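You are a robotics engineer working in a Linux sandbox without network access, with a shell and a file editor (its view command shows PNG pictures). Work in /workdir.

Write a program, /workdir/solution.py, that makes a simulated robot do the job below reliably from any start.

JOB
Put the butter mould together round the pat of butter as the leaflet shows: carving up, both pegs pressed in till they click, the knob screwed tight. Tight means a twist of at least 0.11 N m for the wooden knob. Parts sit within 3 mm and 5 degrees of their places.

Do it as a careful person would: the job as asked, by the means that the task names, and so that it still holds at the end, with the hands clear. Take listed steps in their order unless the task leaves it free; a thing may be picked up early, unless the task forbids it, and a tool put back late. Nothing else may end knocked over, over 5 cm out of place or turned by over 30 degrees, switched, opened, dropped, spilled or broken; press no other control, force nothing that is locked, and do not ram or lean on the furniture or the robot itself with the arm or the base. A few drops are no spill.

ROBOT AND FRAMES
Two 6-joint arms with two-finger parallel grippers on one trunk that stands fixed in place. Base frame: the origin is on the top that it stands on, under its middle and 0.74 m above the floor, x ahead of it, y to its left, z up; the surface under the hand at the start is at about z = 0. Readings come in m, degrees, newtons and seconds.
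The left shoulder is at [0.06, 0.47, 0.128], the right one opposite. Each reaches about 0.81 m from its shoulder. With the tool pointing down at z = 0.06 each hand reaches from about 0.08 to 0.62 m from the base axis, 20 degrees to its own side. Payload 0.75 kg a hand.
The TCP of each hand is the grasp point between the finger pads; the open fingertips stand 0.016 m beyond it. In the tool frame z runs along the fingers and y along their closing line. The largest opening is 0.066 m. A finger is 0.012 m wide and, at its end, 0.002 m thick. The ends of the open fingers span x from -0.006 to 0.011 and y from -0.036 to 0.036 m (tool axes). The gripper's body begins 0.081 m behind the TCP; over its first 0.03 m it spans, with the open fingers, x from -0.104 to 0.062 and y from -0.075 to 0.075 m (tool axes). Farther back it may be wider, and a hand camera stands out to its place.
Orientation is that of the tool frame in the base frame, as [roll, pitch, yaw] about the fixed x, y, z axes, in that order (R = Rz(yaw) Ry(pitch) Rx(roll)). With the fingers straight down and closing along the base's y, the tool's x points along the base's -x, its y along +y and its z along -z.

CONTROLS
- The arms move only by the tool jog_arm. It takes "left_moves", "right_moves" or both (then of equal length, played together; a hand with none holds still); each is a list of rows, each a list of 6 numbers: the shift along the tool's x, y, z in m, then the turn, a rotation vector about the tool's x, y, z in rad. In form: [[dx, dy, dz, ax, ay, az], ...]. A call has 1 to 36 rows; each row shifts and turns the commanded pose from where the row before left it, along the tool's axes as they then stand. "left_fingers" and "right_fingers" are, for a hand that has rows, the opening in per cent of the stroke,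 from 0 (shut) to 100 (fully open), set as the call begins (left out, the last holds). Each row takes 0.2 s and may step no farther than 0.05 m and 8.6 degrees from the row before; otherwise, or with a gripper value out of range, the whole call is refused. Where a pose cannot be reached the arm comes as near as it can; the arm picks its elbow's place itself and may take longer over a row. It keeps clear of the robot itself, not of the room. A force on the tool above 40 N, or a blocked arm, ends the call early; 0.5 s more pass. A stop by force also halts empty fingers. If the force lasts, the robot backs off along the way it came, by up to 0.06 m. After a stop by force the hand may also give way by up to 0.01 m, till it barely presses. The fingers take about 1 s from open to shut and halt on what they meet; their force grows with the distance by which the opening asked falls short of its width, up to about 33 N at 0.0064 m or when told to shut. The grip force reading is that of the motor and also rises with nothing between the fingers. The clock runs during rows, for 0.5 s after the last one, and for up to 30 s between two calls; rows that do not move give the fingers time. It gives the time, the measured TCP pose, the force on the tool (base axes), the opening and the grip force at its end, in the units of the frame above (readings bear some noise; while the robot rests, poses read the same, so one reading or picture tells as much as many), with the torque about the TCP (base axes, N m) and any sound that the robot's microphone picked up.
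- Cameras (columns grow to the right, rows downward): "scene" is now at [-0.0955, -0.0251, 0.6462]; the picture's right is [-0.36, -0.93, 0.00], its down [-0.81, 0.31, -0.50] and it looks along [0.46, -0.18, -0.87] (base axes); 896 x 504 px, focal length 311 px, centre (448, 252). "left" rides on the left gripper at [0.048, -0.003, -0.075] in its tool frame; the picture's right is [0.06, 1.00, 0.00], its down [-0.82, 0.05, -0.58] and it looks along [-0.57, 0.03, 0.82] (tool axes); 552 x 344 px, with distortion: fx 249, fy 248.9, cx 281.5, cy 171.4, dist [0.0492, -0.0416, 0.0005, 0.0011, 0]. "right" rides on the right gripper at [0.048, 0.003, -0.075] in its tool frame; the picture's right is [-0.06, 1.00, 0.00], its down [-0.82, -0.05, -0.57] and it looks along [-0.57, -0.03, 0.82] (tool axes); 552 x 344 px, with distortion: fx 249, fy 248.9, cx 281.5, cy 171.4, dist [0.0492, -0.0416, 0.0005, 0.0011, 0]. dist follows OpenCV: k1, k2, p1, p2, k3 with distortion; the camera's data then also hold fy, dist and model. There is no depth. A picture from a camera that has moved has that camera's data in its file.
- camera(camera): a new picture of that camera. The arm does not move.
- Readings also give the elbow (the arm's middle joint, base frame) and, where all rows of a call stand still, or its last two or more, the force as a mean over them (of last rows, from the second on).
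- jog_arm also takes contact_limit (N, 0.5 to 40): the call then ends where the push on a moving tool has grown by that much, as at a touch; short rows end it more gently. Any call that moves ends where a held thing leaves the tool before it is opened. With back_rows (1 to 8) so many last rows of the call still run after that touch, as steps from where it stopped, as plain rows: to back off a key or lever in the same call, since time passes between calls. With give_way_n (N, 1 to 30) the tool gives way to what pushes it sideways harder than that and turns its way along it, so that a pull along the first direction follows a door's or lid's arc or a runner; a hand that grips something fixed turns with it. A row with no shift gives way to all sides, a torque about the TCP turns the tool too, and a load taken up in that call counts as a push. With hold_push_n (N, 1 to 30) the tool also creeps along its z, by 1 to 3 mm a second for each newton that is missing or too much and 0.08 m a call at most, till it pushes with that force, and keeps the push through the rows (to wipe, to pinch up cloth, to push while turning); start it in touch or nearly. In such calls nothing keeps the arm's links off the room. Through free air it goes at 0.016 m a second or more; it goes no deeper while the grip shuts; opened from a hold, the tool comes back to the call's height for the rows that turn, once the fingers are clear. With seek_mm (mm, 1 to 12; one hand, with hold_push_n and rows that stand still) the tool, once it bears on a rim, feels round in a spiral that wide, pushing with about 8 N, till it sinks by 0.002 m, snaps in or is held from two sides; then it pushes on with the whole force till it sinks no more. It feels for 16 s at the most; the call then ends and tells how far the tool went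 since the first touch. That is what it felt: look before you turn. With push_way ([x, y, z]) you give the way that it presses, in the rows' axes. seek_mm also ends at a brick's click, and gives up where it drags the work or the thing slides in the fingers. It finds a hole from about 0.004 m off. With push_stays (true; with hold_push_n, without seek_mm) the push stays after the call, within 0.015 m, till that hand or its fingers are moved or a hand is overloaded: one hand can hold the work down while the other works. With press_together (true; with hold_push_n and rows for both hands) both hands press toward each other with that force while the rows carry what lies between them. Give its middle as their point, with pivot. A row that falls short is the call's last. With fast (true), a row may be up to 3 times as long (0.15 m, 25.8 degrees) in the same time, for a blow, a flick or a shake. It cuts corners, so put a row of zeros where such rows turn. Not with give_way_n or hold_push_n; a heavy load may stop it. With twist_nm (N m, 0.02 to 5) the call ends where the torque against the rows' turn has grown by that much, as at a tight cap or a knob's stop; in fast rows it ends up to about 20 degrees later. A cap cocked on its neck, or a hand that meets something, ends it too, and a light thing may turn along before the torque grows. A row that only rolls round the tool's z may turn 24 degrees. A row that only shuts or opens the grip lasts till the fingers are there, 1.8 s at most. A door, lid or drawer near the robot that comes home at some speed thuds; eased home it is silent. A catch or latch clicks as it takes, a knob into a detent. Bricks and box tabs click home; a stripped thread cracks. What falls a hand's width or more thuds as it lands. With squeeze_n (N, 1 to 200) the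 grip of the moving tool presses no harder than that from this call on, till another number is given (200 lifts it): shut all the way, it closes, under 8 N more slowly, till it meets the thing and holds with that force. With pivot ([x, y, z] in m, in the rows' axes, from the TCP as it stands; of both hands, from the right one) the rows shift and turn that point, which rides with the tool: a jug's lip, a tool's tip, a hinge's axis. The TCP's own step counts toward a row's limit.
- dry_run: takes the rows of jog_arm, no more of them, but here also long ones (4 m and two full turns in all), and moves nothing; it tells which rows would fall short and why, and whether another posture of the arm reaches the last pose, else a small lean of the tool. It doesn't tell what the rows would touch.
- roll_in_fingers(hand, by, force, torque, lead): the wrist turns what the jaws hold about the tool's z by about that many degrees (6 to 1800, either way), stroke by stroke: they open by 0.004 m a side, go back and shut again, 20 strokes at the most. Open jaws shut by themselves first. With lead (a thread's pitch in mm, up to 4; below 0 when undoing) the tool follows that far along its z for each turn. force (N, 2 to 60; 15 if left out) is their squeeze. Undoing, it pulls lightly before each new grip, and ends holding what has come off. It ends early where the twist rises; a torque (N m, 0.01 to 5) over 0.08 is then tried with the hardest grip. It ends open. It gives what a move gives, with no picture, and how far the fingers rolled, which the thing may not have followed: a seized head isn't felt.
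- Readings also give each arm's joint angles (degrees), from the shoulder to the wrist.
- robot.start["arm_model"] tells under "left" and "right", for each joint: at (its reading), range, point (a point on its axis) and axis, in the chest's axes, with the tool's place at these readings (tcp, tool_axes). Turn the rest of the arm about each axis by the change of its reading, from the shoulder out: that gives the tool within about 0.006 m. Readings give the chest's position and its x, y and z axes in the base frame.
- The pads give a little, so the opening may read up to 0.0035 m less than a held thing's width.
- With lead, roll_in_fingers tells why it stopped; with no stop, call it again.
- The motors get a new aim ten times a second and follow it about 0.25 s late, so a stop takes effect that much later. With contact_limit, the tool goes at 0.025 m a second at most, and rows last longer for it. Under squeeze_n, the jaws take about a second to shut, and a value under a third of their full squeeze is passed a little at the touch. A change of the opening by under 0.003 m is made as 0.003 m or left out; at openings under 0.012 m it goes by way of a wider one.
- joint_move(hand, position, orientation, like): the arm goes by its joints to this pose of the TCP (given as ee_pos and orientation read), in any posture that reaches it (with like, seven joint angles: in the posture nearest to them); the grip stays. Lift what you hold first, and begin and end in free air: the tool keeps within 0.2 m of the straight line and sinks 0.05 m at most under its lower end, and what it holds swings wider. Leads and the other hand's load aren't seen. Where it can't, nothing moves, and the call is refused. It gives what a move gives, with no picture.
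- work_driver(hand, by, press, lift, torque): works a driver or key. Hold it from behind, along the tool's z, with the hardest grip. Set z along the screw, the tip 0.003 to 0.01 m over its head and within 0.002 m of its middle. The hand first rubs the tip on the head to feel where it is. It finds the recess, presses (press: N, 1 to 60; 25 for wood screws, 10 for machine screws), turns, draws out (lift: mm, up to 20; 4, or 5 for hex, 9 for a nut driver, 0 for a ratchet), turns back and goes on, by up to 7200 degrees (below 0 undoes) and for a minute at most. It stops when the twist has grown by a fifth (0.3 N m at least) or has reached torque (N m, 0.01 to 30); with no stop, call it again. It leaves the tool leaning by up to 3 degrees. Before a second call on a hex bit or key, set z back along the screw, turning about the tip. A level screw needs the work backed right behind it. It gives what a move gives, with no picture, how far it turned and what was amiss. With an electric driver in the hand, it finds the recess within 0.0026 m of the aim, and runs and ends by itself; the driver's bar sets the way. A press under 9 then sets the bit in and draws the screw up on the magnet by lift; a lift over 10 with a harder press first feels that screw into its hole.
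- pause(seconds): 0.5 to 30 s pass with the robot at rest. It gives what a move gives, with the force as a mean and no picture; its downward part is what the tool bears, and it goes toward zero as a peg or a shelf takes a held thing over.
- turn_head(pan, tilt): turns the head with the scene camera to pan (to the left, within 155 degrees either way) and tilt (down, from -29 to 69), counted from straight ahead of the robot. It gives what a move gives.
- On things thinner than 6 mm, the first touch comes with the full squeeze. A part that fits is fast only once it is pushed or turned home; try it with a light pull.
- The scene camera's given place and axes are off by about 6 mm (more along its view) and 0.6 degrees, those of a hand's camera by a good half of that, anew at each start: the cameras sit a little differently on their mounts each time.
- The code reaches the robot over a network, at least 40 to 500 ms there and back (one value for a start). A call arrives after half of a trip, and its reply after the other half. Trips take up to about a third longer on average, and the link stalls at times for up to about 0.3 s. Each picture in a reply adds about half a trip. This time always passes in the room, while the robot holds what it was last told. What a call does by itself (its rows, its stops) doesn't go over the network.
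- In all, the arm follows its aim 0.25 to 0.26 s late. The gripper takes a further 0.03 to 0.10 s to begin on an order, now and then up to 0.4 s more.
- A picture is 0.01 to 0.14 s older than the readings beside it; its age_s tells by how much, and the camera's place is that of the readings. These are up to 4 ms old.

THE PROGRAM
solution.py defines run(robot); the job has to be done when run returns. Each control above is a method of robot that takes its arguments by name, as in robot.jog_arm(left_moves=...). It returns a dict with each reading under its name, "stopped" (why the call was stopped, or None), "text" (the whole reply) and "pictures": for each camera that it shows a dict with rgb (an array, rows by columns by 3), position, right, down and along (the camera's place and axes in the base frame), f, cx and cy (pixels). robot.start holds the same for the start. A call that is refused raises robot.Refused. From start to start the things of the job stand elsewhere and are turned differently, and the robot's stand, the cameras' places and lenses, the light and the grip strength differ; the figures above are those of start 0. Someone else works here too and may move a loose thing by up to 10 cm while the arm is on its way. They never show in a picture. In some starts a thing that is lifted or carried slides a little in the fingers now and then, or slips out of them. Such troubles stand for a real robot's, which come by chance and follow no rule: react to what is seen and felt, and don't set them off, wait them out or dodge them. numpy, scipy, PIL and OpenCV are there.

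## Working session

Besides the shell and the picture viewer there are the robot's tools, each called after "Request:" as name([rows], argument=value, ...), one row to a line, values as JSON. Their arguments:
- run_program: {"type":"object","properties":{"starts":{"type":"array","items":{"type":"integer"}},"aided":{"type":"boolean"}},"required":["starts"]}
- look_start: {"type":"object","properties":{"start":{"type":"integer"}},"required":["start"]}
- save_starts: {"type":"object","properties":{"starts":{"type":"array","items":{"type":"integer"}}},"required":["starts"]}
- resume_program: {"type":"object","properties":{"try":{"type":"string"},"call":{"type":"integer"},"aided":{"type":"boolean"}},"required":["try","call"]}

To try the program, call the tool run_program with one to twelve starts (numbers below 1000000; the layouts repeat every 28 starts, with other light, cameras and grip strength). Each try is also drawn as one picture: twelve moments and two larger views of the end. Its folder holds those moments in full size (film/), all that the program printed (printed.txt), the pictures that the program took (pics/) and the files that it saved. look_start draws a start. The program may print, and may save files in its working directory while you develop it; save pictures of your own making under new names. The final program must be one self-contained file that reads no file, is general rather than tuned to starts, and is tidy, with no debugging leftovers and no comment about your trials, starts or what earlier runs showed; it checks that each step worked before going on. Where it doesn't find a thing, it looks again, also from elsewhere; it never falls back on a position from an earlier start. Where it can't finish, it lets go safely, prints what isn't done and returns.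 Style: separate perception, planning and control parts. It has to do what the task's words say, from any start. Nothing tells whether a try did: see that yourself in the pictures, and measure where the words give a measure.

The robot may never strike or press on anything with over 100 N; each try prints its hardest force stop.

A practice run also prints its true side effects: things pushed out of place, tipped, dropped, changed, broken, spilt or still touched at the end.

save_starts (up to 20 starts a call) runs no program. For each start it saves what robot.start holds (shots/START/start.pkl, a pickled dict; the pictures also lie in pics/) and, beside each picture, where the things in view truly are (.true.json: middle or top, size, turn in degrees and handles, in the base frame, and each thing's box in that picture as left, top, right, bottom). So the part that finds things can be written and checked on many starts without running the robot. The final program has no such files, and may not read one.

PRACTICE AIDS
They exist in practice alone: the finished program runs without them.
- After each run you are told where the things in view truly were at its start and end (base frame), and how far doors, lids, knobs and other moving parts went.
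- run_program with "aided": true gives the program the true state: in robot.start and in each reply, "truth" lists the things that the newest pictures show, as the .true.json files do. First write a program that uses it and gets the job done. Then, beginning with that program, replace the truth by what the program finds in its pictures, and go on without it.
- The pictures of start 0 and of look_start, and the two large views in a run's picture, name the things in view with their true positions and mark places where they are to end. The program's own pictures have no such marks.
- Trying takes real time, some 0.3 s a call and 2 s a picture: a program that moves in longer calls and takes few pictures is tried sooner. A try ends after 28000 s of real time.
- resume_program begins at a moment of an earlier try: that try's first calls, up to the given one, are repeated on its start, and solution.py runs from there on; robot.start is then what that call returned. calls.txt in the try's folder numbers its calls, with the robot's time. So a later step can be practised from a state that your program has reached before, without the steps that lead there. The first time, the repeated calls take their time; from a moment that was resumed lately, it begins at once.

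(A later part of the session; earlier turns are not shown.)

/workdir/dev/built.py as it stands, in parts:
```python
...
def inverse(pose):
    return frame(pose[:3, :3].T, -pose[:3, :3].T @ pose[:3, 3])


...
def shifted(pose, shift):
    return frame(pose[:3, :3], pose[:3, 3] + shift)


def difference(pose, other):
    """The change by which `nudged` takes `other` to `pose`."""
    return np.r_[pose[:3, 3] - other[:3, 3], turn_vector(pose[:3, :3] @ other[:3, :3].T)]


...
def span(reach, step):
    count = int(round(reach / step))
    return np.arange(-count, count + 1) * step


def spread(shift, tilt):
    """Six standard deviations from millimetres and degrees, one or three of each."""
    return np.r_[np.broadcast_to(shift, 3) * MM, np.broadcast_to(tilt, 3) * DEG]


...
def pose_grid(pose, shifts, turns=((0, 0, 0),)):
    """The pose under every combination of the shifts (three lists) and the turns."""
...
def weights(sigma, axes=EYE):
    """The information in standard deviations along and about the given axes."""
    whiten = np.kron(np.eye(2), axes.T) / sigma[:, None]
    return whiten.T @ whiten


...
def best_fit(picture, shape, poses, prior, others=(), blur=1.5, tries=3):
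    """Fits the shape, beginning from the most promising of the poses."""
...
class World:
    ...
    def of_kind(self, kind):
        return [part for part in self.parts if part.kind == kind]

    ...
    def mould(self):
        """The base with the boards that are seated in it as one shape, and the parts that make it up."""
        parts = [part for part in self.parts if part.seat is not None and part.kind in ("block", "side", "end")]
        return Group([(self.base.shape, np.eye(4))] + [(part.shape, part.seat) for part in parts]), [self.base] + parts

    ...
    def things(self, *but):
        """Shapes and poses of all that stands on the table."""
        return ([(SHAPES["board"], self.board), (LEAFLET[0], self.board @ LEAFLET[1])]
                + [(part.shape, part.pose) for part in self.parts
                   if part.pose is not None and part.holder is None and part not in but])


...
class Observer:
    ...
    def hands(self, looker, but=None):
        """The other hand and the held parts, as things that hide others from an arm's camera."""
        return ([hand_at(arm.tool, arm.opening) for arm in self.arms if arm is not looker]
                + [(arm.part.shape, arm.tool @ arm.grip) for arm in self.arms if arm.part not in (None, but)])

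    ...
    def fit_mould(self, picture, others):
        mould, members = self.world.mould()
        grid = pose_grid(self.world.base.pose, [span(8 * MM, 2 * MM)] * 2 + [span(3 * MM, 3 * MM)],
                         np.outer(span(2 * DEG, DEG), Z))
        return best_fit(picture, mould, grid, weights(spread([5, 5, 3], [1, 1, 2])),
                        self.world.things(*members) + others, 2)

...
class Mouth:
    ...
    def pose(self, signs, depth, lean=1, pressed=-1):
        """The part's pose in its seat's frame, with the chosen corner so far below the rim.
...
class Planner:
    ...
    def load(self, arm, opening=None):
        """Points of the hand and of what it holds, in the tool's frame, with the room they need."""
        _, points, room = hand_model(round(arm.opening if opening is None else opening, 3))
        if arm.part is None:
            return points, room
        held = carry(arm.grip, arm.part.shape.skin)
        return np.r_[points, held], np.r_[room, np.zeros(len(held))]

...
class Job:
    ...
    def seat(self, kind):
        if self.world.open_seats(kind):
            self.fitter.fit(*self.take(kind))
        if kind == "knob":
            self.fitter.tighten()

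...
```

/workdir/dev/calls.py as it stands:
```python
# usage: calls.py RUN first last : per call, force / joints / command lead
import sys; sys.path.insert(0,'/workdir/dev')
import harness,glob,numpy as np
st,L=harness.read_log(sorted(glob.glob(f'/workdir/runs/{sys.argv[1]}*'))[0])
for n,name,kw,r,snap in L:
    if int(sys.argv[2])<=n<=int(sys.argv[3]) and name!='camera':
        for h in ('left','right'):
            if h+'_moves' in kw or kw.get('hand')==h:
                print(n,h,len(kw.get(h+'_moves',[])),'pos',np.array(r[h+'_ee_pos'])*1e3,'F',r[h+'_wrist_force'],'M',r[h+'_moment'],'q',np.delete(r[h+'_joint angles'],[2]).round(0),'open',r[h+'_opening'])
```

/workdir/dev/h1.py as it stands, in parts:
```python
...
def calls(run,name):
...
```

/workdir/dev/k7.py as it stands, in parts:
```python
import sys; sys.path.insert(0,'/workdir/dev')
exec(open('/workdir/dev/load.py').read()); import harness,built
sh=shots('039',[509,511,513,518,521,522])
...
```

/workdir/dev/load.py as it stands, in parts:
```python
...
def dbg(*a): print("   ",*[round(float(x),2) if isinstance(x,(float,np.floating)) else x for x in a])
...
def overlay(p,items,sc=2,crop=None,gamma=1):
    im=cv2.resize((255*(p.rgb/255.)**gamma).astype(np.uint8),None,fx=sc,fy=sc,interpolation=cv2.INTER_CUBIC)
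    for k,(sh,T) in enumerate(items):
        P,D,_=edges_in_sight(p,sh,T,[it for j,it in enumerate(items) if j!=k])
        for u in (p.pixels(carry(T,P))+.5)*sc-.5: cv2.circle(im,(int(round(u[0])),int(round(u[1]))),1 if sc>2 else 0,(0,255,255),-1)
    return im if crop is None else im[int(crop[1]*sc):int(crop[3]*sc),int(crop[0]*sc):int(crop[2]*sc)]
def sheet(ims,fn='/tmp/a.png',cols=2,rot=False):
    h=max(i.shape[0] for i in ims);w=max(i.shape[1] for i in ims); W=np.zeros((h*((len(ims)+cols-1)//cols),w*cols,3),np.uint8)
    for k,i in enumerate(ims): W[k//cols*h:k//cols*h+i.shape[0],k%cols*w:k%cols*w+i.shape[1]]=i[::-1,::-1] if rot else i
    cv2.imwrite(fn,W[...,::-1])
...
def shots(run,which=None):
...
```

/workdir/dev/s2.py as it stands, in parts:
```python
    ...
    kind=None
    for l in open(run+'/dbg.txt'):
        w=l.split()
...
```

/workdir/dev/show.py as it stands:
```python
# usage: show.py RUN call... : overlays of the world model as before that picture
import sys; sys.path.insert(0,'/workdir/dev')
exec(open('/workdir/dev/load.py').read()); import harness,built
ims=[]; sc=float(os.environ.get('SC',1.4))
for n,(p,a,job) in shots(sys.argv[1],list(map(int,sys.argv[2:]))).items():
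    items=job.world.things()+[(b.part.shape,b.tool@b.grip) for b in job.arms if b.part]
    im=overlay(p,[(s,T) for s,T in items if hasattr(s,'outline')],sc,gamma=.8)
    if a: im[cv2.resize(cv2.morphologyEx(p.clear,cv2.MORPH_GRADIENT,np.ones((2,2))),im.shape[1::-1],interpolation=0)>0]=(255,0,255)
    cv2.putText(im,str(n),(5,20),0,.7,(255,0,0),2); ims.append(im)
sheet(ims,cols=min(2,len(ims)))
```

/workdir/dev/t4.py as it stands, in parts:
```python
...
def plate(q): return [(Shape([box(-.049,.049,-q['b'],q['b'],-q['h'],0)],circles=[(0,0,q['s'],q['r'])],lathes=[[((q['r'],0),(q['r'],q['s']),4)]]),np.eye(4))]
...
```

View /tmp/a.png

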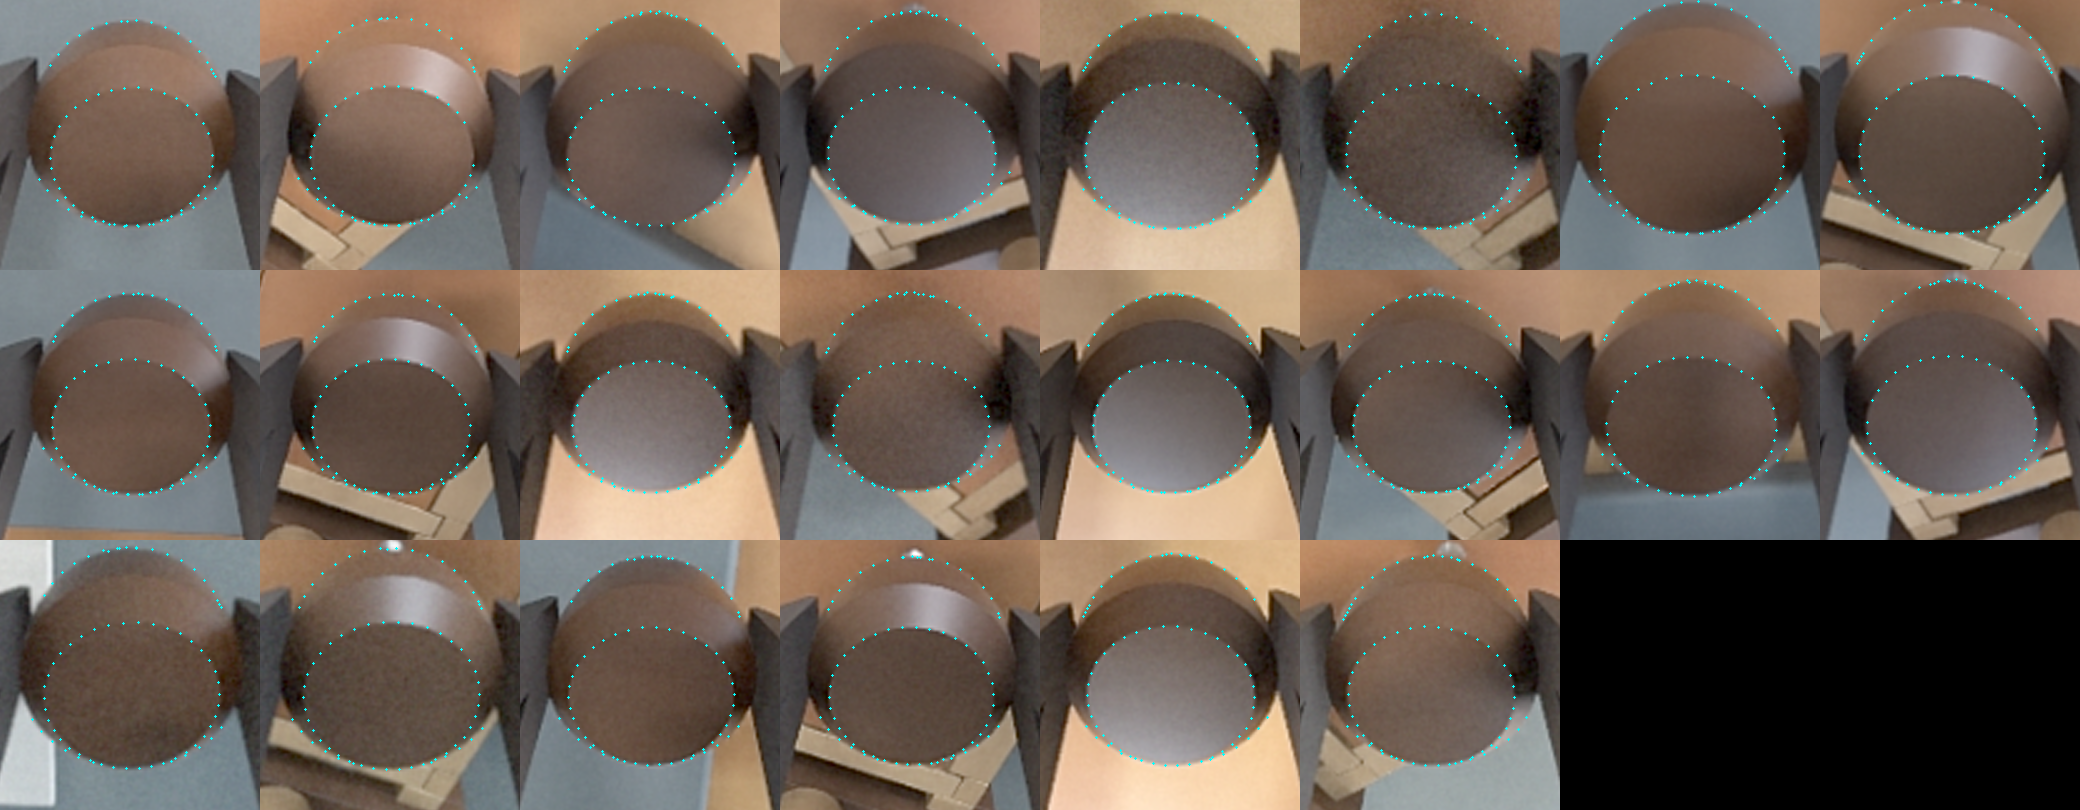

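```bash
cd /workdir; cat > /tmp/k.py <<'EOF'
exec(open('/workdir/dev/load.py').read()); import harness,built,glob,re
built.QUIET[0]=True
ims=[]
for run in sorted(glob.glob('/workdir/runs/04[789]*')):
    kind='knob' if '047' in run else None; calls=[]
    for l in open(run+'/dbg.txt'):
        w=l.split()
        if len(w)<2 or not w[0].isdigit(): continue
        if w[1]=='ROUTE': kind=w[2]
        if kind=='knob' and w[1]=='fits': calls+=[int(w[0])-1,int(w[0])]
    if not calls: continue
    s=run[-11:]
    for n,(p,a,job) in shots(run.split('/')[-1],calls[:4]).items():
        w=job.world; plate=w.of_kind('plate')[0]; hands=job.observer.hands(a)
        m=job.observer.fit_mould(p,hands+[(plate.shape,shifted(plate.pose,Z*0.01))])
        base=m.pose if m.quality>0.4 else w.base.pose
        q=[]
        for h in (0,10):
            grid=pose_grid(base@plate.seat@at(0,0,h),[span(1.5*MM,1.5*MM)]*3)
            f=best_fit(p,plate.shape,grid,weights(spread(1,1)),w.things(plate)+hands)
            q.append(f'{f.quality:.2f}/{f.count}/{(inverse(base@plate.seat)@f.pose)[2,3]/MM:.0f}')
        s+=f' | m{m.quality:.2f} '+' '.join(q)
        if run.endswith('start6') and n>745: ims.append(overlay(p,[(plate.shape,f.pose),(w.mould()[0],base)],1.6,gamma=.8))
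    print(s)
sheet(ims)
EOF
python /tmp/k.py
```

```text
047_start29 | m0.77 0.87/59/2 0.92/81/8 | m0.78 0.75/145/2 0.45/142/8 | m0.72 0.50/151/2 0.72/155/10 | m0.73 0.63/127/1 0.90/148/10
048_start31 | m0.82 0.97/92/3 0.94/90/7 | m0.77 0.96/13/1 0.43/156/12 | m0.73 0.55/70/1 0.74/153/9 | m0.70 0.50/84/1 0.90/150/10
048_start39 | m0.87 0.93/73/2 0.91/77/8 | m0.69 0.92/106/2 0.61/115/5 | m0.80 0.27/53/1 0.80/125/11 | m0.67 0.55/59/-0 0.71/151/10
049_start15 | m0.83 0.93/87/4 0.88/87/7 | m0.68 0.70/138/2 0.48/142/6 | m0.91 0.38/81/2 0.95/79/11 | m0.66 0.45/99/-0 0.80/171/10
049_start18 | m0.80 0.93/55/3 0.84/64/7 | m0.71 0.92/70/-1 0.47/240/13 | m0.66 0.57/87/2 0.73/111/11 | m0.67 0.82/71/-0 0.53/228/11
/049_start2 | m0.84 0.98/101/1 0.81/90/7 | m0.79 0.81/42/-0 0.46/140/8 | m0.69 0.55/138/2 0.74/131/11 | m0.79 0.57/72/1 0.94/150/11
049_start28 | m0.83 0.88/63/2 0.92/104/7 | m0.76 0.78/111/3 0.36/140/8 | m0.76 0.47/77/2 0.85/100/12 | m0.69 0.69/79/-1 0.79/185/10
049_start32 | m0.82 0.96/47/3 0.90/103/7 | m0.80 0.90/148/2 0.76/152/7 | m0.68 0.56/53/-1 0.97/86/11 | m0.69 0.63/137/-0 0.83/233/10
049_start39 | m0.84 0.91/75/3 0.86/77/7 | m0.68 0.85/141/1 0.69/135/5 | m0.87 0.63/89/2 0.84/127/13 | m0.63 0.49/99/0 0.65/150/10
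/049_start6 | m0.92 0.92/63/2 0.90/62/7 | m0.71 0.22/151/3 0.21/155/6 | m0.63 0.51/94/2 0.52/89/8 | m0.63 0.35/130/1 0.25/169/12
/049_start7 | m0.84 0.95/44/2 0.87/82/8 | m0.75 0.95/71/1 0.52/139/7 | m0.73 0.83/97/3 0.81/95/8 | m0.74 0.98/62/0 0.47/180/12
/049_start9 | m0.79 0.97/96/3 0.93/96/6 | m0.77 0.79/156/3 0.60/158/8 | m0.58 0.46/72/-2 0.75/105/13 | m0.74 0.54/146/1 0.77/177/10
```

View /tmp/a.png

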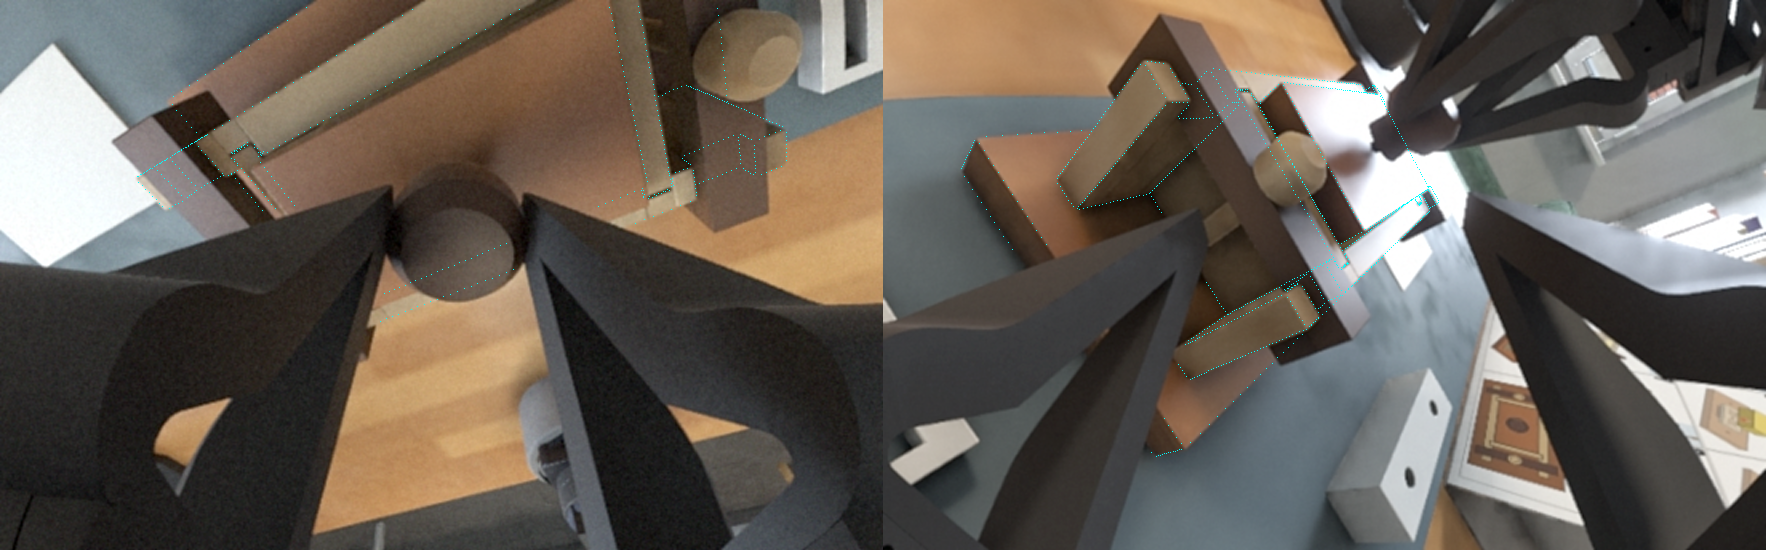

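```bash
cd /workdir; sed -i 's/        q=\[\]/        q=[]; p.warm=None/; s/weights(spread(1,1))/weights(spread(1,1.5))/' /tmp/k.py; python /tmp/k.py
```

```text
047_start29 | m0.77 0.84/62/1 0.87/104/9 | m0.78 0.77/145/2 0.47/143/8 | m0.72 0.51/151/2 0.72/155/10 | m0.73 0.65/122/1 0.89/151/10
048_start31 | m0.82 0.96/55/3 0.94/90/7 | m0.77 0.49/64/-0 0.52/199/13 | m0.73 0.55/70/1 0.74/153/9 | m0.70 0.60/117/1 0.90/150/10
048_start39 | m0.87 0.93/73/2 0.91/77/8 | m0.69 0.92/106/2 0.63/160/5 | m0.80 0.29/49/1 0.81/125/11 | m0.67 0.56/60/-0 0.72/151/10
049_start15 | m0.83 0.93/88/3 0.91/87/7 | m0.68 0.72/138/2 0.49/142/6 | m0.91 0.38/81/2 0.96/79/11 | m0.66 0.45/100/-0 0.80/171/10
049_start18 | m0.80 0.94/55/3 0.82/63/7 | m0.71 0.95/70/-1 0.47/240/13 | m0.66 0.57/87/1 0.74/111/11 | m0.67 0.83/73/-0 0.53/228/11
/049_start2 | m0.84 0.98/101/1 0.86/112/7 | m0.79 0.75/145/3 0.47/142/8 | m0.69 0.56/134/2 0.76/132/11 | m0.79 0.48/54/1 0.95/150/11
049_start28 | m0.83 0.91/60/2 0.93/104/7 | m0.76 0.79/112/3 0.39/141/8 | m0.76 0.48/81/2 0.86/99/12 | m0.69 0.69/78/-1 0.80/186/10
049_start32 | m0.82 0.98/32/2 0.92/103/7 | m0.80 0.90/148/2 0.80/152/7 | m0.68 0.56/53/-1 0.97/86/11 | m0.69 0.63/137/-0 0.83/233/10
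049_start39 | m0.84 0.91/75/2 0.86/77/7 | m0.68 0.84/142/1 0.66/134/5 | m0.87 0.65/82/2 0.84/127/13 | m0.63 0.46/93/0 0.65/150/10
/049_start6 | m0.92 0.92/63/2 0.90/62/8 | m0.71 0.75/150/3 0.70/155/6 | m0.63 0.51/94/2 0.53/134/9 | m0.63 0.44/130/1 0.58/169/12
/049_start7 | m0.84 0.95/44/2 0.89/83/7 | m0.75 0.83/80/1 0.49/137/8 | m0.73 0.91/92/4 0.92/98/6 | m0.74 0.98/62/0 0.46/181/12
/049_start9 | m0.79 0.97/96/3 0.94/96/6 | m0.77 0.80/156/3 0.58/161/8 | m0.58 0.44/74/1 0.76/104/13 | m0.74 0.57/145/1 0.77/177/10
```

```bash
cd /workdir; for r in 15 8; do awk '$1>=50 && $1<=66' runs/049_start$r/dbg.txt | grep -E "find|spot|MISH|confirm block|ROUTE" | cut -c1-170; done; echo; awk '$1>=112 && $1<=150' runs/049_start2/dbg.txt | grep -v -E "fuse|anchored|confirm [^b]" | cut -c1-170; echo; awk '$1>=200 && $1<=232' runs/049_start32/dbg.txt | grep -v -E "fuse|anchored|confirm" | cut -c1-170
```

```text
50 confirm block 1.34 [ 0.03  0.04 -0.08  0.01  0.08 -0.  ]
52 confirm block 1.33 [ 0.   -0.01 -0.07  0.02  0.14 -0.01]
52 ROUTE block 1.96 left -0.98 False
55 spot block 0.9 198 [-0.66 -1.18 -1.39 -0.26  0.13 -0.06]
58 spot block 0.02 147 [-6.57 -0.77 -0.48  0.21 -0.06 -0.77]
58 MISHAP the block is not where it was
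65 confirm block 0.03 [-1.41  1.95 -0.    0.01  0.05 -3.21]
65 find block 1.33 0.37 [306.51 299.47  23.92  -0.09   0.46  55.72]
65 ROUTE block 2.09 left -0.98 False
50 confirm block 1.42 [ 0.1   0.05 -0.11  0.07  0.06  0.01]
52 confirm block 1.42 [ 0.1   0.03 -0.12  0.05  0.05 -0.  ]
52 ROUTE block 2.16 left -0.98 False
55 spot block 0.91 243 [-1.43 -0.82 -1.79  0.07 -0.17 -0.04]
58 spot block 0.18 194 [2.42 5.02 0.67 0.08 0.49 2.58]
58 MISHAP the block is not where it was
65 confirm block 0.27 [-0.47  2.41 -0.03  0.14  0.23  2.44]
65 find block 1.45 0.4 [296.24 230.68  24.02   0.07  -0.04  34.75]
65 ROUTE block 2.12 left -0.98 False

115 fits 0.90/56 0.71/157 0.83/333 0.83/123
115 base [0.06 0.04 0.53 0.12 0.02 0.04]
115 grip [-0.58 -0.16  0.22 -0.12  0.54  0.15]
115 stands [ 0.32  0.73 11.67 -0.26 -0.67 -0.26]
118 fits 0.86/108 0.70/158 0.84/320 0.62/177
118 base [ 0.06  0.18  0.78 -0.59  0.41 -0.04]
118 grip [-0.27 -0.19  0.39  0.21  0.09  0.23]
118 stands [-0.8   2.16  2.18 -0.22 -1.1  -0.45]
119 settle [-0.61  1.35  0.41  0.05  0.13  0.15]
120 settle [-0.5   0.66  0.61 -0.06 -0.05 -0.05]
121 settle [-0.72  0.15  1.63 -0.05  0.22  0.19]
122 settle [ 0.33 -0.91  1.93 -0.36 -0.13  0.  ]
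128 fits 0.80/181 0.97/192 0.89/316 0.60/162
128 base [-0.33 -0.54 -0.81  0.57 -0.63  0.14]
128 SEATED butter [ 4.02 -0.08 -0.24  0.29 -0.01  0.02] [4.03 0.1  0.39]
132 fits 0.89/262 0.95/189 0.88/316 0.63/179
132 base [ 0.11 -0.33  0.07 -0.09 -0.03  0.05]
132 SEATED butter [ 4.02 -0.52 -0.44  0.52  0.23 -0.09] [4.07 0.6  0.88]
132 MISHAP the butter does not sit in its place
141 confirm base 1.11 [ 0.16  0.16  0.29  0.08  0.13 -0.06]
141 ROUTE butter 0.27 left -1.00 False
144 spot butter 0.96 150 [-0.33  0.73 -0.69  0.31 -0.19  0.22]
147 spot butter 0.98 120 [-0.12 -0.01  0.3   0.01 -0.09  0.07]
148 settle [-0.64  0.19 -0.46 -0.1   0.09 -0.08]
149 spot butter 0.94 120 [-0.07 -0.4   0.05  0.03 -0.04 -0.11]
150 settle [-0.54 -0.52 -0.67 -0.37 -0.13  0.15]

200 spot side 0.89 200 [ 0.09  1.54 -0.12 -0.39 -0.13 -0.01]
203 spot side 0.93 164 [ 0.48 -0.59 -0.34  0.22 -0.32 -0.04]
204 settle [-0.52 -0.78 -0.01  0.09 -0.06 -0.06]
205 spot side 0.94 159 [-0.15 -0.43 -0.57 -0.04  0.15  0.04]
206 settle [ 0.22 -0.31  0.07 -0.08 -0.16  0.09]
207 shut 11.1 miss [-0.31 -0.23 -0.06 -0.16  0.07 -0.09]
208 EVENT jog_arm stopped in row 7 (right hand): the held thing left the tool; the commanded pose is now the measured one None
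209 MISHAP the right arm was stopped: stopped in row 7 (right hand): the held thing left the tool; the commanded pose is now the measured one
216 ROUTE side 1.31 right -1.00 False
219 spot side 0.91 206 [ 0.04  1.93  1.08  0.15 -0.12 -0.09]
222 spot side 0.92 166 [ 0.09 -0.65 -1.13 -0.27  0.41  0.05]
223 settle [ 0.33  0.24 -0.25  0.03  0.03  0.14]
224 spot side 0.95 158 [ 0.25 -0.29  0.11  0.04 -0.11 -0.01]
225 settle [-0.01 -1.02 -0.04 -0.15  0.   -0.05]
226 settle [ 0.3  -0.12  0.24 -0.05 -0.11 -0.05]
227 shut 11.1 miss [-0.11 -0.31 -0.23 -0.11  0.05  0.05]
229 held 0.88 133 [ 1.62 -0.49 -2.58  0.18  0.8   0.1 ]
231 watch 28 1.09
```

```bash
cd /workdir; for r in runs/049_*; do echo "${r: -7} $(grep 'SEATED butter' $r/dbg.txt | tail -1 | cut -c1-100)"; done; ls runs/049_start7; for r in 7 2 6; do n=$(grep 'SEATED butter' runs/049_start$r/dbg.txt | head -1 | cut -d' ' -f1); awk -v n=$n '$1>=n-14 && $1<=n' runs/049_start$r/dbg.txt | grep -E "stands|settle|SEATED"; python dev/calls.py 049_start$r $((n-8)) $n; done
```

```text
start15 144 SEATED butter [ 0.42  0.78  0.07  0.16 -0.14 -0.29] [0.55 1.02 0.25]
start18 125 SEATED butter [-0.11  0.05  0.2   0.35  0.09  0.19] [0.2  0.21 0.44]
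_start2 169 SEATED butter [-0.22 -0.02  0.24  0.35  0.    0.05] [0.24 0.06 0.41]
start28 133 SEATED butter [-0.77  0.8   0.01  0.17 -0.05  0.17] [0.85 0.94 0.13]
start32 148 SEATED butter [-0.85  0.71  0.16  0.28 -0.16  0.16] [0.92 0.85 0.42]
start39 128 SEATED butter [-0.59  0.46  0.2   0.23  0.04 -0.35] [0.76 0.75 0.34]
_start6 137 SEATED butter [-0.55  0.81  0.11 -0.06  0.03  0.13] [0.61 0.92 0.17]
_start7 120 SEATED butter [-0.42  1.15  0.12 -0.   -0.07 -0.08] [0.45 1.22 0.18]
_start8 160 SEATED butter [ 0.25  0.04 -0.32  0.01 -0.09 -0.5 ] [0.49 0.45 0.39]
_start9 135 SEATED butter [ 0.93 -0.2   0.3   0.31 -0.04  0.08] [0.97 0.26 0.48]
calls.txt
ck_cal.pkl
ck_last.pkl
ck_s1.pkl
ck_s10.pkl
ck_s11.pkl
ck_s2.pkl
ck_s3.pkl
ck_s4.pkl
ck_s5.pkl
ck_s6.pkl
ck_s7.pkl
ck_s8.pkl
ck_s9.pkl
dbg.txt
film
film.png
log.pkl
pics
printed.txt
solution.py
110 stands [ 3.    0.5   7.48  0.37  0.08 -0.06]
113 stands [ 0.11  1.41  2.88  0.27 -0.24 -0.01]
114 settle [ 0.22  0.28  0.88 -0.04  0.06  0.08]
120 SEATED butter [-0.42  1.15  0.12 -0.   -0.07 -0.08] [0.45 1.22 0.18]
114 left 3 pos [311.4  33.6  84.8] F [0.4, -0.2, -2.4] M [0.0, 0.07, -0.01] q [ 61.  32.  71.  -2.  76. -28.] open 0.052
115 left 8 pos [311.4  33.8  82.4] F [0.5, -1.3, 0.8] M [0.23, 0.07, 0.02] q [ 61.  32.  72.  -1.  76. -28.] open 0.052
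116 left 3 pos [311.4  33.7  82.4] F [-1.6, 2.9, -3.2] M [-0.14, -0.18, -0.01] q [ 61.  32.  72.  -1.  76. -28.] open 0.052
117 left 1 pos [311.6  33.2  82.5] F [2.4, -5.1, 1.2] M [0.13, 0.18, 0.02] q [ 61.  32.  72.  -1.  76. -28.] open 0.06
118 left 9 pos [311.8  33.1 114.2] F [3.0, -5.2, -1.6] M [-0.13, -0.04, -0.03] q [ 60.  31.  67.  -1.  81. -28.] open 0.06
115 stands [ 0.32  0.73 11.67 -0.26 -0.67 -0.26]
118 stands [-0.8   2.16  2.18 -0.22 -1.1  -0.45]
119 settle [-0.61  1.35  0.41  0.05  0.13  0.15]
120 settle [-0.5   0.66  0.61 -0.06 -0.05 -0.05]
121 settle [-0.72  0.15  1.63 -0.05  0.22  0.19]
122 settle [ 0.33 -0.91  1.93 -0.36 -0.13  0.  ]
128 SEATED butter [ 4.02 -0.08 -0.24  0.29 -0.01  0.02] [4.03 0.1  0.39]
120 left 3 pos [254.4  54.2  78.3] F [4.0, -5.0, -1.1] M [0.22, 0.08, -0.1] q [ 58.  11. 110.  26.  35. -52.] open 0.0519
121 left 3 pos [254.6  54.7  77.3] F [2.6, -4.5, -1.9] M [0.24, 0.07, -0.15] q [ 58.  11. 111.  26.  35. -53.] open 0.0519
122 left 3 pos [253.6  55.8  77. ] F [4.9, -7.5, -1.7] M [0.18, 0.06, -0.1] q [ 58.  11. 111.  26.  36. -52.] open 0.0519
123 left 7 pos [253.3  55.3  74.6] F [0.6, -1.8, -2.7] M [-0.05, -0.18, 0.1] q [ 59.  12. 111.  27.  35. -53.] open 0.0519
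124 left 3 pos [253.2  55.4  74.6] F [1.9, -4.5, -2.3] M [-0.03, -0.12, 0.02] q [ 59.  12. 111.  27.  35. -53.] open 0.0519
125 left 1 pos [252.7  55.1  74.7] F [0.9, -4.3, -2.3] M [-0.01, -0.19, 0.03] q [ 59.  12. 111.  27.  35. -53.] open 0.0599
126 left 10 pos [252.4  73.7 106.3] F [2.0, -2.4, -0.3] M [0.08, 0.22, -0.04] q [ 57.   6. 112.  25.  39. -52.] open 0.0599
124 stands [ 5.46  0.54 14.45  0.58  0.12 -0.24]
127 stands [ 1.38  0.9   1.16  0.54 -0.35 -0.13]
128 settle [ 0.14 -0.4   1.24 -0.11 -0.01  0.04]
129 settle [ 1.12 -0.64  0.1  -0.2  -0.31  0.02]
130 settle [-0.84  0.34  0.33  0.07  0.19  0.14]
131 settle [ 0.27  0.39  0.6   0.1  -0.1  -0.06]
137 SEATED butter [-0.55  0.81  0.11 -0.06  0.03  0.13] [0.61 0.92 0.17]
129 left 3 pos [258.7 -16.3  83.4] F [-1.0, 0.9, -1.6] M [0.24, 0.17, 0.01] q [ 66.  37.  63.   4.  80. -20.] open 0.0515
130 left 3 pos [260.7 -17.2  83.1] F [-1.2, 3.9, -2.7] M [-0.21, -0.16, 0.02] q [ 66.  37.  63.   4.  80. -20.] open 0.0515
131 left 3 pos [259.6 -17.3  82.9] F [-1.6, 0.8, -1.9] M [-0.2, -0.16, 0.03] q [ 66.  37.  63.   4.  80. -20.] open 0.0515
132 left 8 pos [259.6 -16.8  80. ] F [-1.0, 1.4, -0.3] M [0.23, 0.05, -0.01] q [ 66.  37.  63.   4.  79. -20.] open 0.0515
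133 left 3 pos [259.6 -17.   80. ] F [-3.3, 7.2, -3.2] M [-0.12, -0.11, 0.03] q [ 66.  37.  63.   4.  79. -20.] open 0.0515
134 left 1 pos [259.6 -17.3  80.5] F [-5.3, 9.4, -2.6] M [-0.21, -0.22, 0.02] q [ 66.  37.  63.   4.  79. -20.] open 0.0595
135 left 10 pos [259.7 -17.8 114.2] F [4.7, -11.7, 1.3] M [0.18, 0.15, -0.04] q [ 66.  36.  58.   4.  85. -20.] open 0.0595
```

```bash
cd /workdir; cat > dev/b1.py <<'EOF'
# butter's place in the mould through a run
exec(open('/workdir/dev/load.py').read()); import harness,built,glob,re
built.QUIET[0]=True; dbg=lambda *a:None
for run in sys.argv[1:]:
    calls={}
    for l in open(f'/workdir/runs/{run}/dbg.txt'):
        w=l.split()
        if len(w)>2 and w[1]=='SEATED' and w[2] not in('block','plate','knob'): calls[int(w[0])-1]=w[2]; calls[int(w[0])]=w[2]
    s=run
    for n,(p,a,job) in shots(run,list(calls)).items():
        w=job.world; b=w.of_kind('butter')[0]; hands=job.observer.hands(a); m=job.observer.fit_mould(p,hands)
        f=best_fit(p,b.shape,pose_grid(m.pose@SEATS['butter'][0],[span(4*MM,1*MM)]*2+[[0]]),weights(spread([2,2,.3],[.3,.3,2])),w.things(b)+hands)
        d=difference(inverse(m.pose)@f.pose,SEATS['butter'][0])/S
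        if f.quality>.6 and m.quality>.6 and f.count>40: s+=f' {calls[n][:2]}{n}({d[0]:.1f},{d[1]:.1f})'
    print(s)
EOF
python dev/b1.py 049_start7 049_start6 049_start2 049_start8
```

```text
049_start7 bu119(-0.1,1.4) bu120(-0.2,-0.4) si160(0.3,1.4) si161(-0.5,1.4) si251(-0.3,2.4) en296(3.0,0.7) en297(2.9,1.6) en352(-3.4,2.2) en353(3.0,2.1) yo431(2.2,1.1) yo432(2.6,1.1) yo524(2.0,2.3) pe577(3.0,1.5) pe627(3.9,-0.6)
049_start6 bu136(-0.5,1.2) bu137(-0.2,-0.5) si179(-0.5,1.3) si180(-0.4,1.3) si225(-0.8,1.2) en267(-0.5,1.7) en268(-0.4,1.6) en311(-3.6,1.6) en312(-3.5,1.1) yo440(-2.2,-2.0) yo441(-2.1,0.8) yo550(-1.9,0.5) yo551(-1.4,1.0) pe600(-4.0,-6.0) pe601(-1.4,0.9) pe668(-1.7,0.9) pe669(-1.5,0.8)
049_start2 bu127(4.2,0.1) bu131(4.4,-0.1) bu168(0.0,0.4) bu169(-0.0,-1.0) si215(-0.2,0.4) si216(-0.5,0.6) si292(-1.8,0.3) si293(-0.3,0.3) en343(-0.3,2.1) en344(-0.3,0.2) en398(-0.6,3.1) en399(-0.4,0.4) yo454(-0.3,3.0) yo455(0.6,0.4) yo508(-0.5,-0.7) pe564(-0.2,0.3)
049_start8 bu159(0.3,0.1) si205(0.1,-0.3) si250(0.3,-0.1) si251(0.0,-0.3) en292(-1.2,0.2) en293(-0.3,-0.3) en335(-0.2,-5.2) en336(-0.7,0.7) yo388(-0.1,-4.3) yo389(0.2,-4.1) yo481(0.1,-0.1) yo482(0.2,0.3) pe533(2.9,-6.0) pe534(-1.2,-0.0) pe537(0.6,0.3) pe538(-1.1,-0.0)
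```

```bash
cd /workdir; awk '$1>=272 && $1<=297' runs/049_start7/dbg.txt | grep -E "ROUTE|stands|settle|SEATED|sunk|base|grip|shut|held"; python dev/calls.py 049_start7 283 297; SC=1.6 python dev/show.py 049_start7 284 285 287 288 290 291 296 297
```

```text
273 held 0.9 98 [-0.43 -0.15  3.13 -0.01 -5.22 -0.23]
279 base [-0.85 -0.69 -0.06 -0.31  0.3   0.14]
279 grip [ 0.24 -0.48 -5.65  0.2   7.09  0.01]
279 stands [19.13 -2.08 82.84 -2.74 18.15  2.13]
282 base [ 0.34 -0.01 -0.04  0.    0.05 -0.05]
282 grip [ 0.37  0.76  0.17 -0.08  0.28  0.46]
282 stands [15.23 -2.41 67.69  3.6  18.15  0.85]
283 settle [-0.37 -1.1  -0.74 -0.23  0.    0.16]
284 settle [ 0.2  -0.12 -1.16 -0.04  0.02 -0.18]
285 settle [-0.39  0.48 -0.15 -0.11 -0.09  0.42]
288 base [ 0.22 -0.   -0.37  0.53  0.06  0.22]
288 grip [-0.61 -0.24  0.52 -0.03 -0.09 -0.17]
288 stands [14.79 -6.61 58.7   3.2  14.19  0.68]
288 sunk 4.25 of 5.0
291 base [-0.07 -0.07  0.86 -0.41 -0.74 -0.29]
291 grip [ 0.94  0.15 -0.97  0.28 -0.93 -0.09]
291 stands [ 0.85  0.67 45.99  0.19 -0.24  0.2 ]
291 sunk 15.88 of 14.0
297 base [-0.2   0.63  0.05 -0.26  0.25 -0.01]
297 SEATED end [ 0.19 -0.39 -0.02  0.19 -0.87 -0.08] [0.23 0.4  0.19]
283 right 3 pos [314.6 -24.  161.6] F [3.2, 6.3, 2.0] M [-0.18, 0.17, 0.02] q [60. 18. 81.  2. 62. 53.] open 0.0068
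284 right 4 pos [314. -25. 157.] F [-1.9, -3.6, -2.5] M [0.16, -0.14, 0.01] q [60. 18. 81.  2. 61. 52.] open 0.0068
285 right 3 pos [314.6 -25.6 156. ] F [-1.7, -2.5, -2.3] M [0.18, -0.12, -0.01] q [59. 18. 82.  2. 61. 53.] open 0.0068
286 right 11 pos [309.9 -24.1 153.2] F [-0.2, 1.4, -1.5] M [-0.07, 0.11, -0.08] q [60. 20. 79.  1. 65. 55.] open 0.0068
289 right 18 pos [316.5  -9.  140.4] F [0.5, 2.8, 0.0] M [-0.16, 0.21, -0.03] q [62. 35. 55. -4. 88. 58.] open 0.0068
292 right 19 pos [316.6  -8.   94.8] F [-1.7, -2.1, 0.8] M [-0.11, -0.08, -0.02] q [62. 36. 62. -4. 80. 58.] open 0.0068
293 right 3 pos [316.9  -7.8  94.8] F [2.6, 3.5, -0.1] M [-0.12, -0.07, 0.0] q [62. 36. 62. -4. 80. 58.] open 0.0068
294 right 1 pos [316.8  -8.4  94.8] F [1.0, 2.9, 0.2] M [-0.13, 0.18, -0.05] q [62. 36. 62. -4. 80. 58.] open 0.0138
295 right 9 pos [316.4  -9.4 127.7] F [4.8, 8.0, 0.8] M [-0.18, 0.09, -0.02] q [62. 35. 57. -4. 86. 58.] open 0.0138
```

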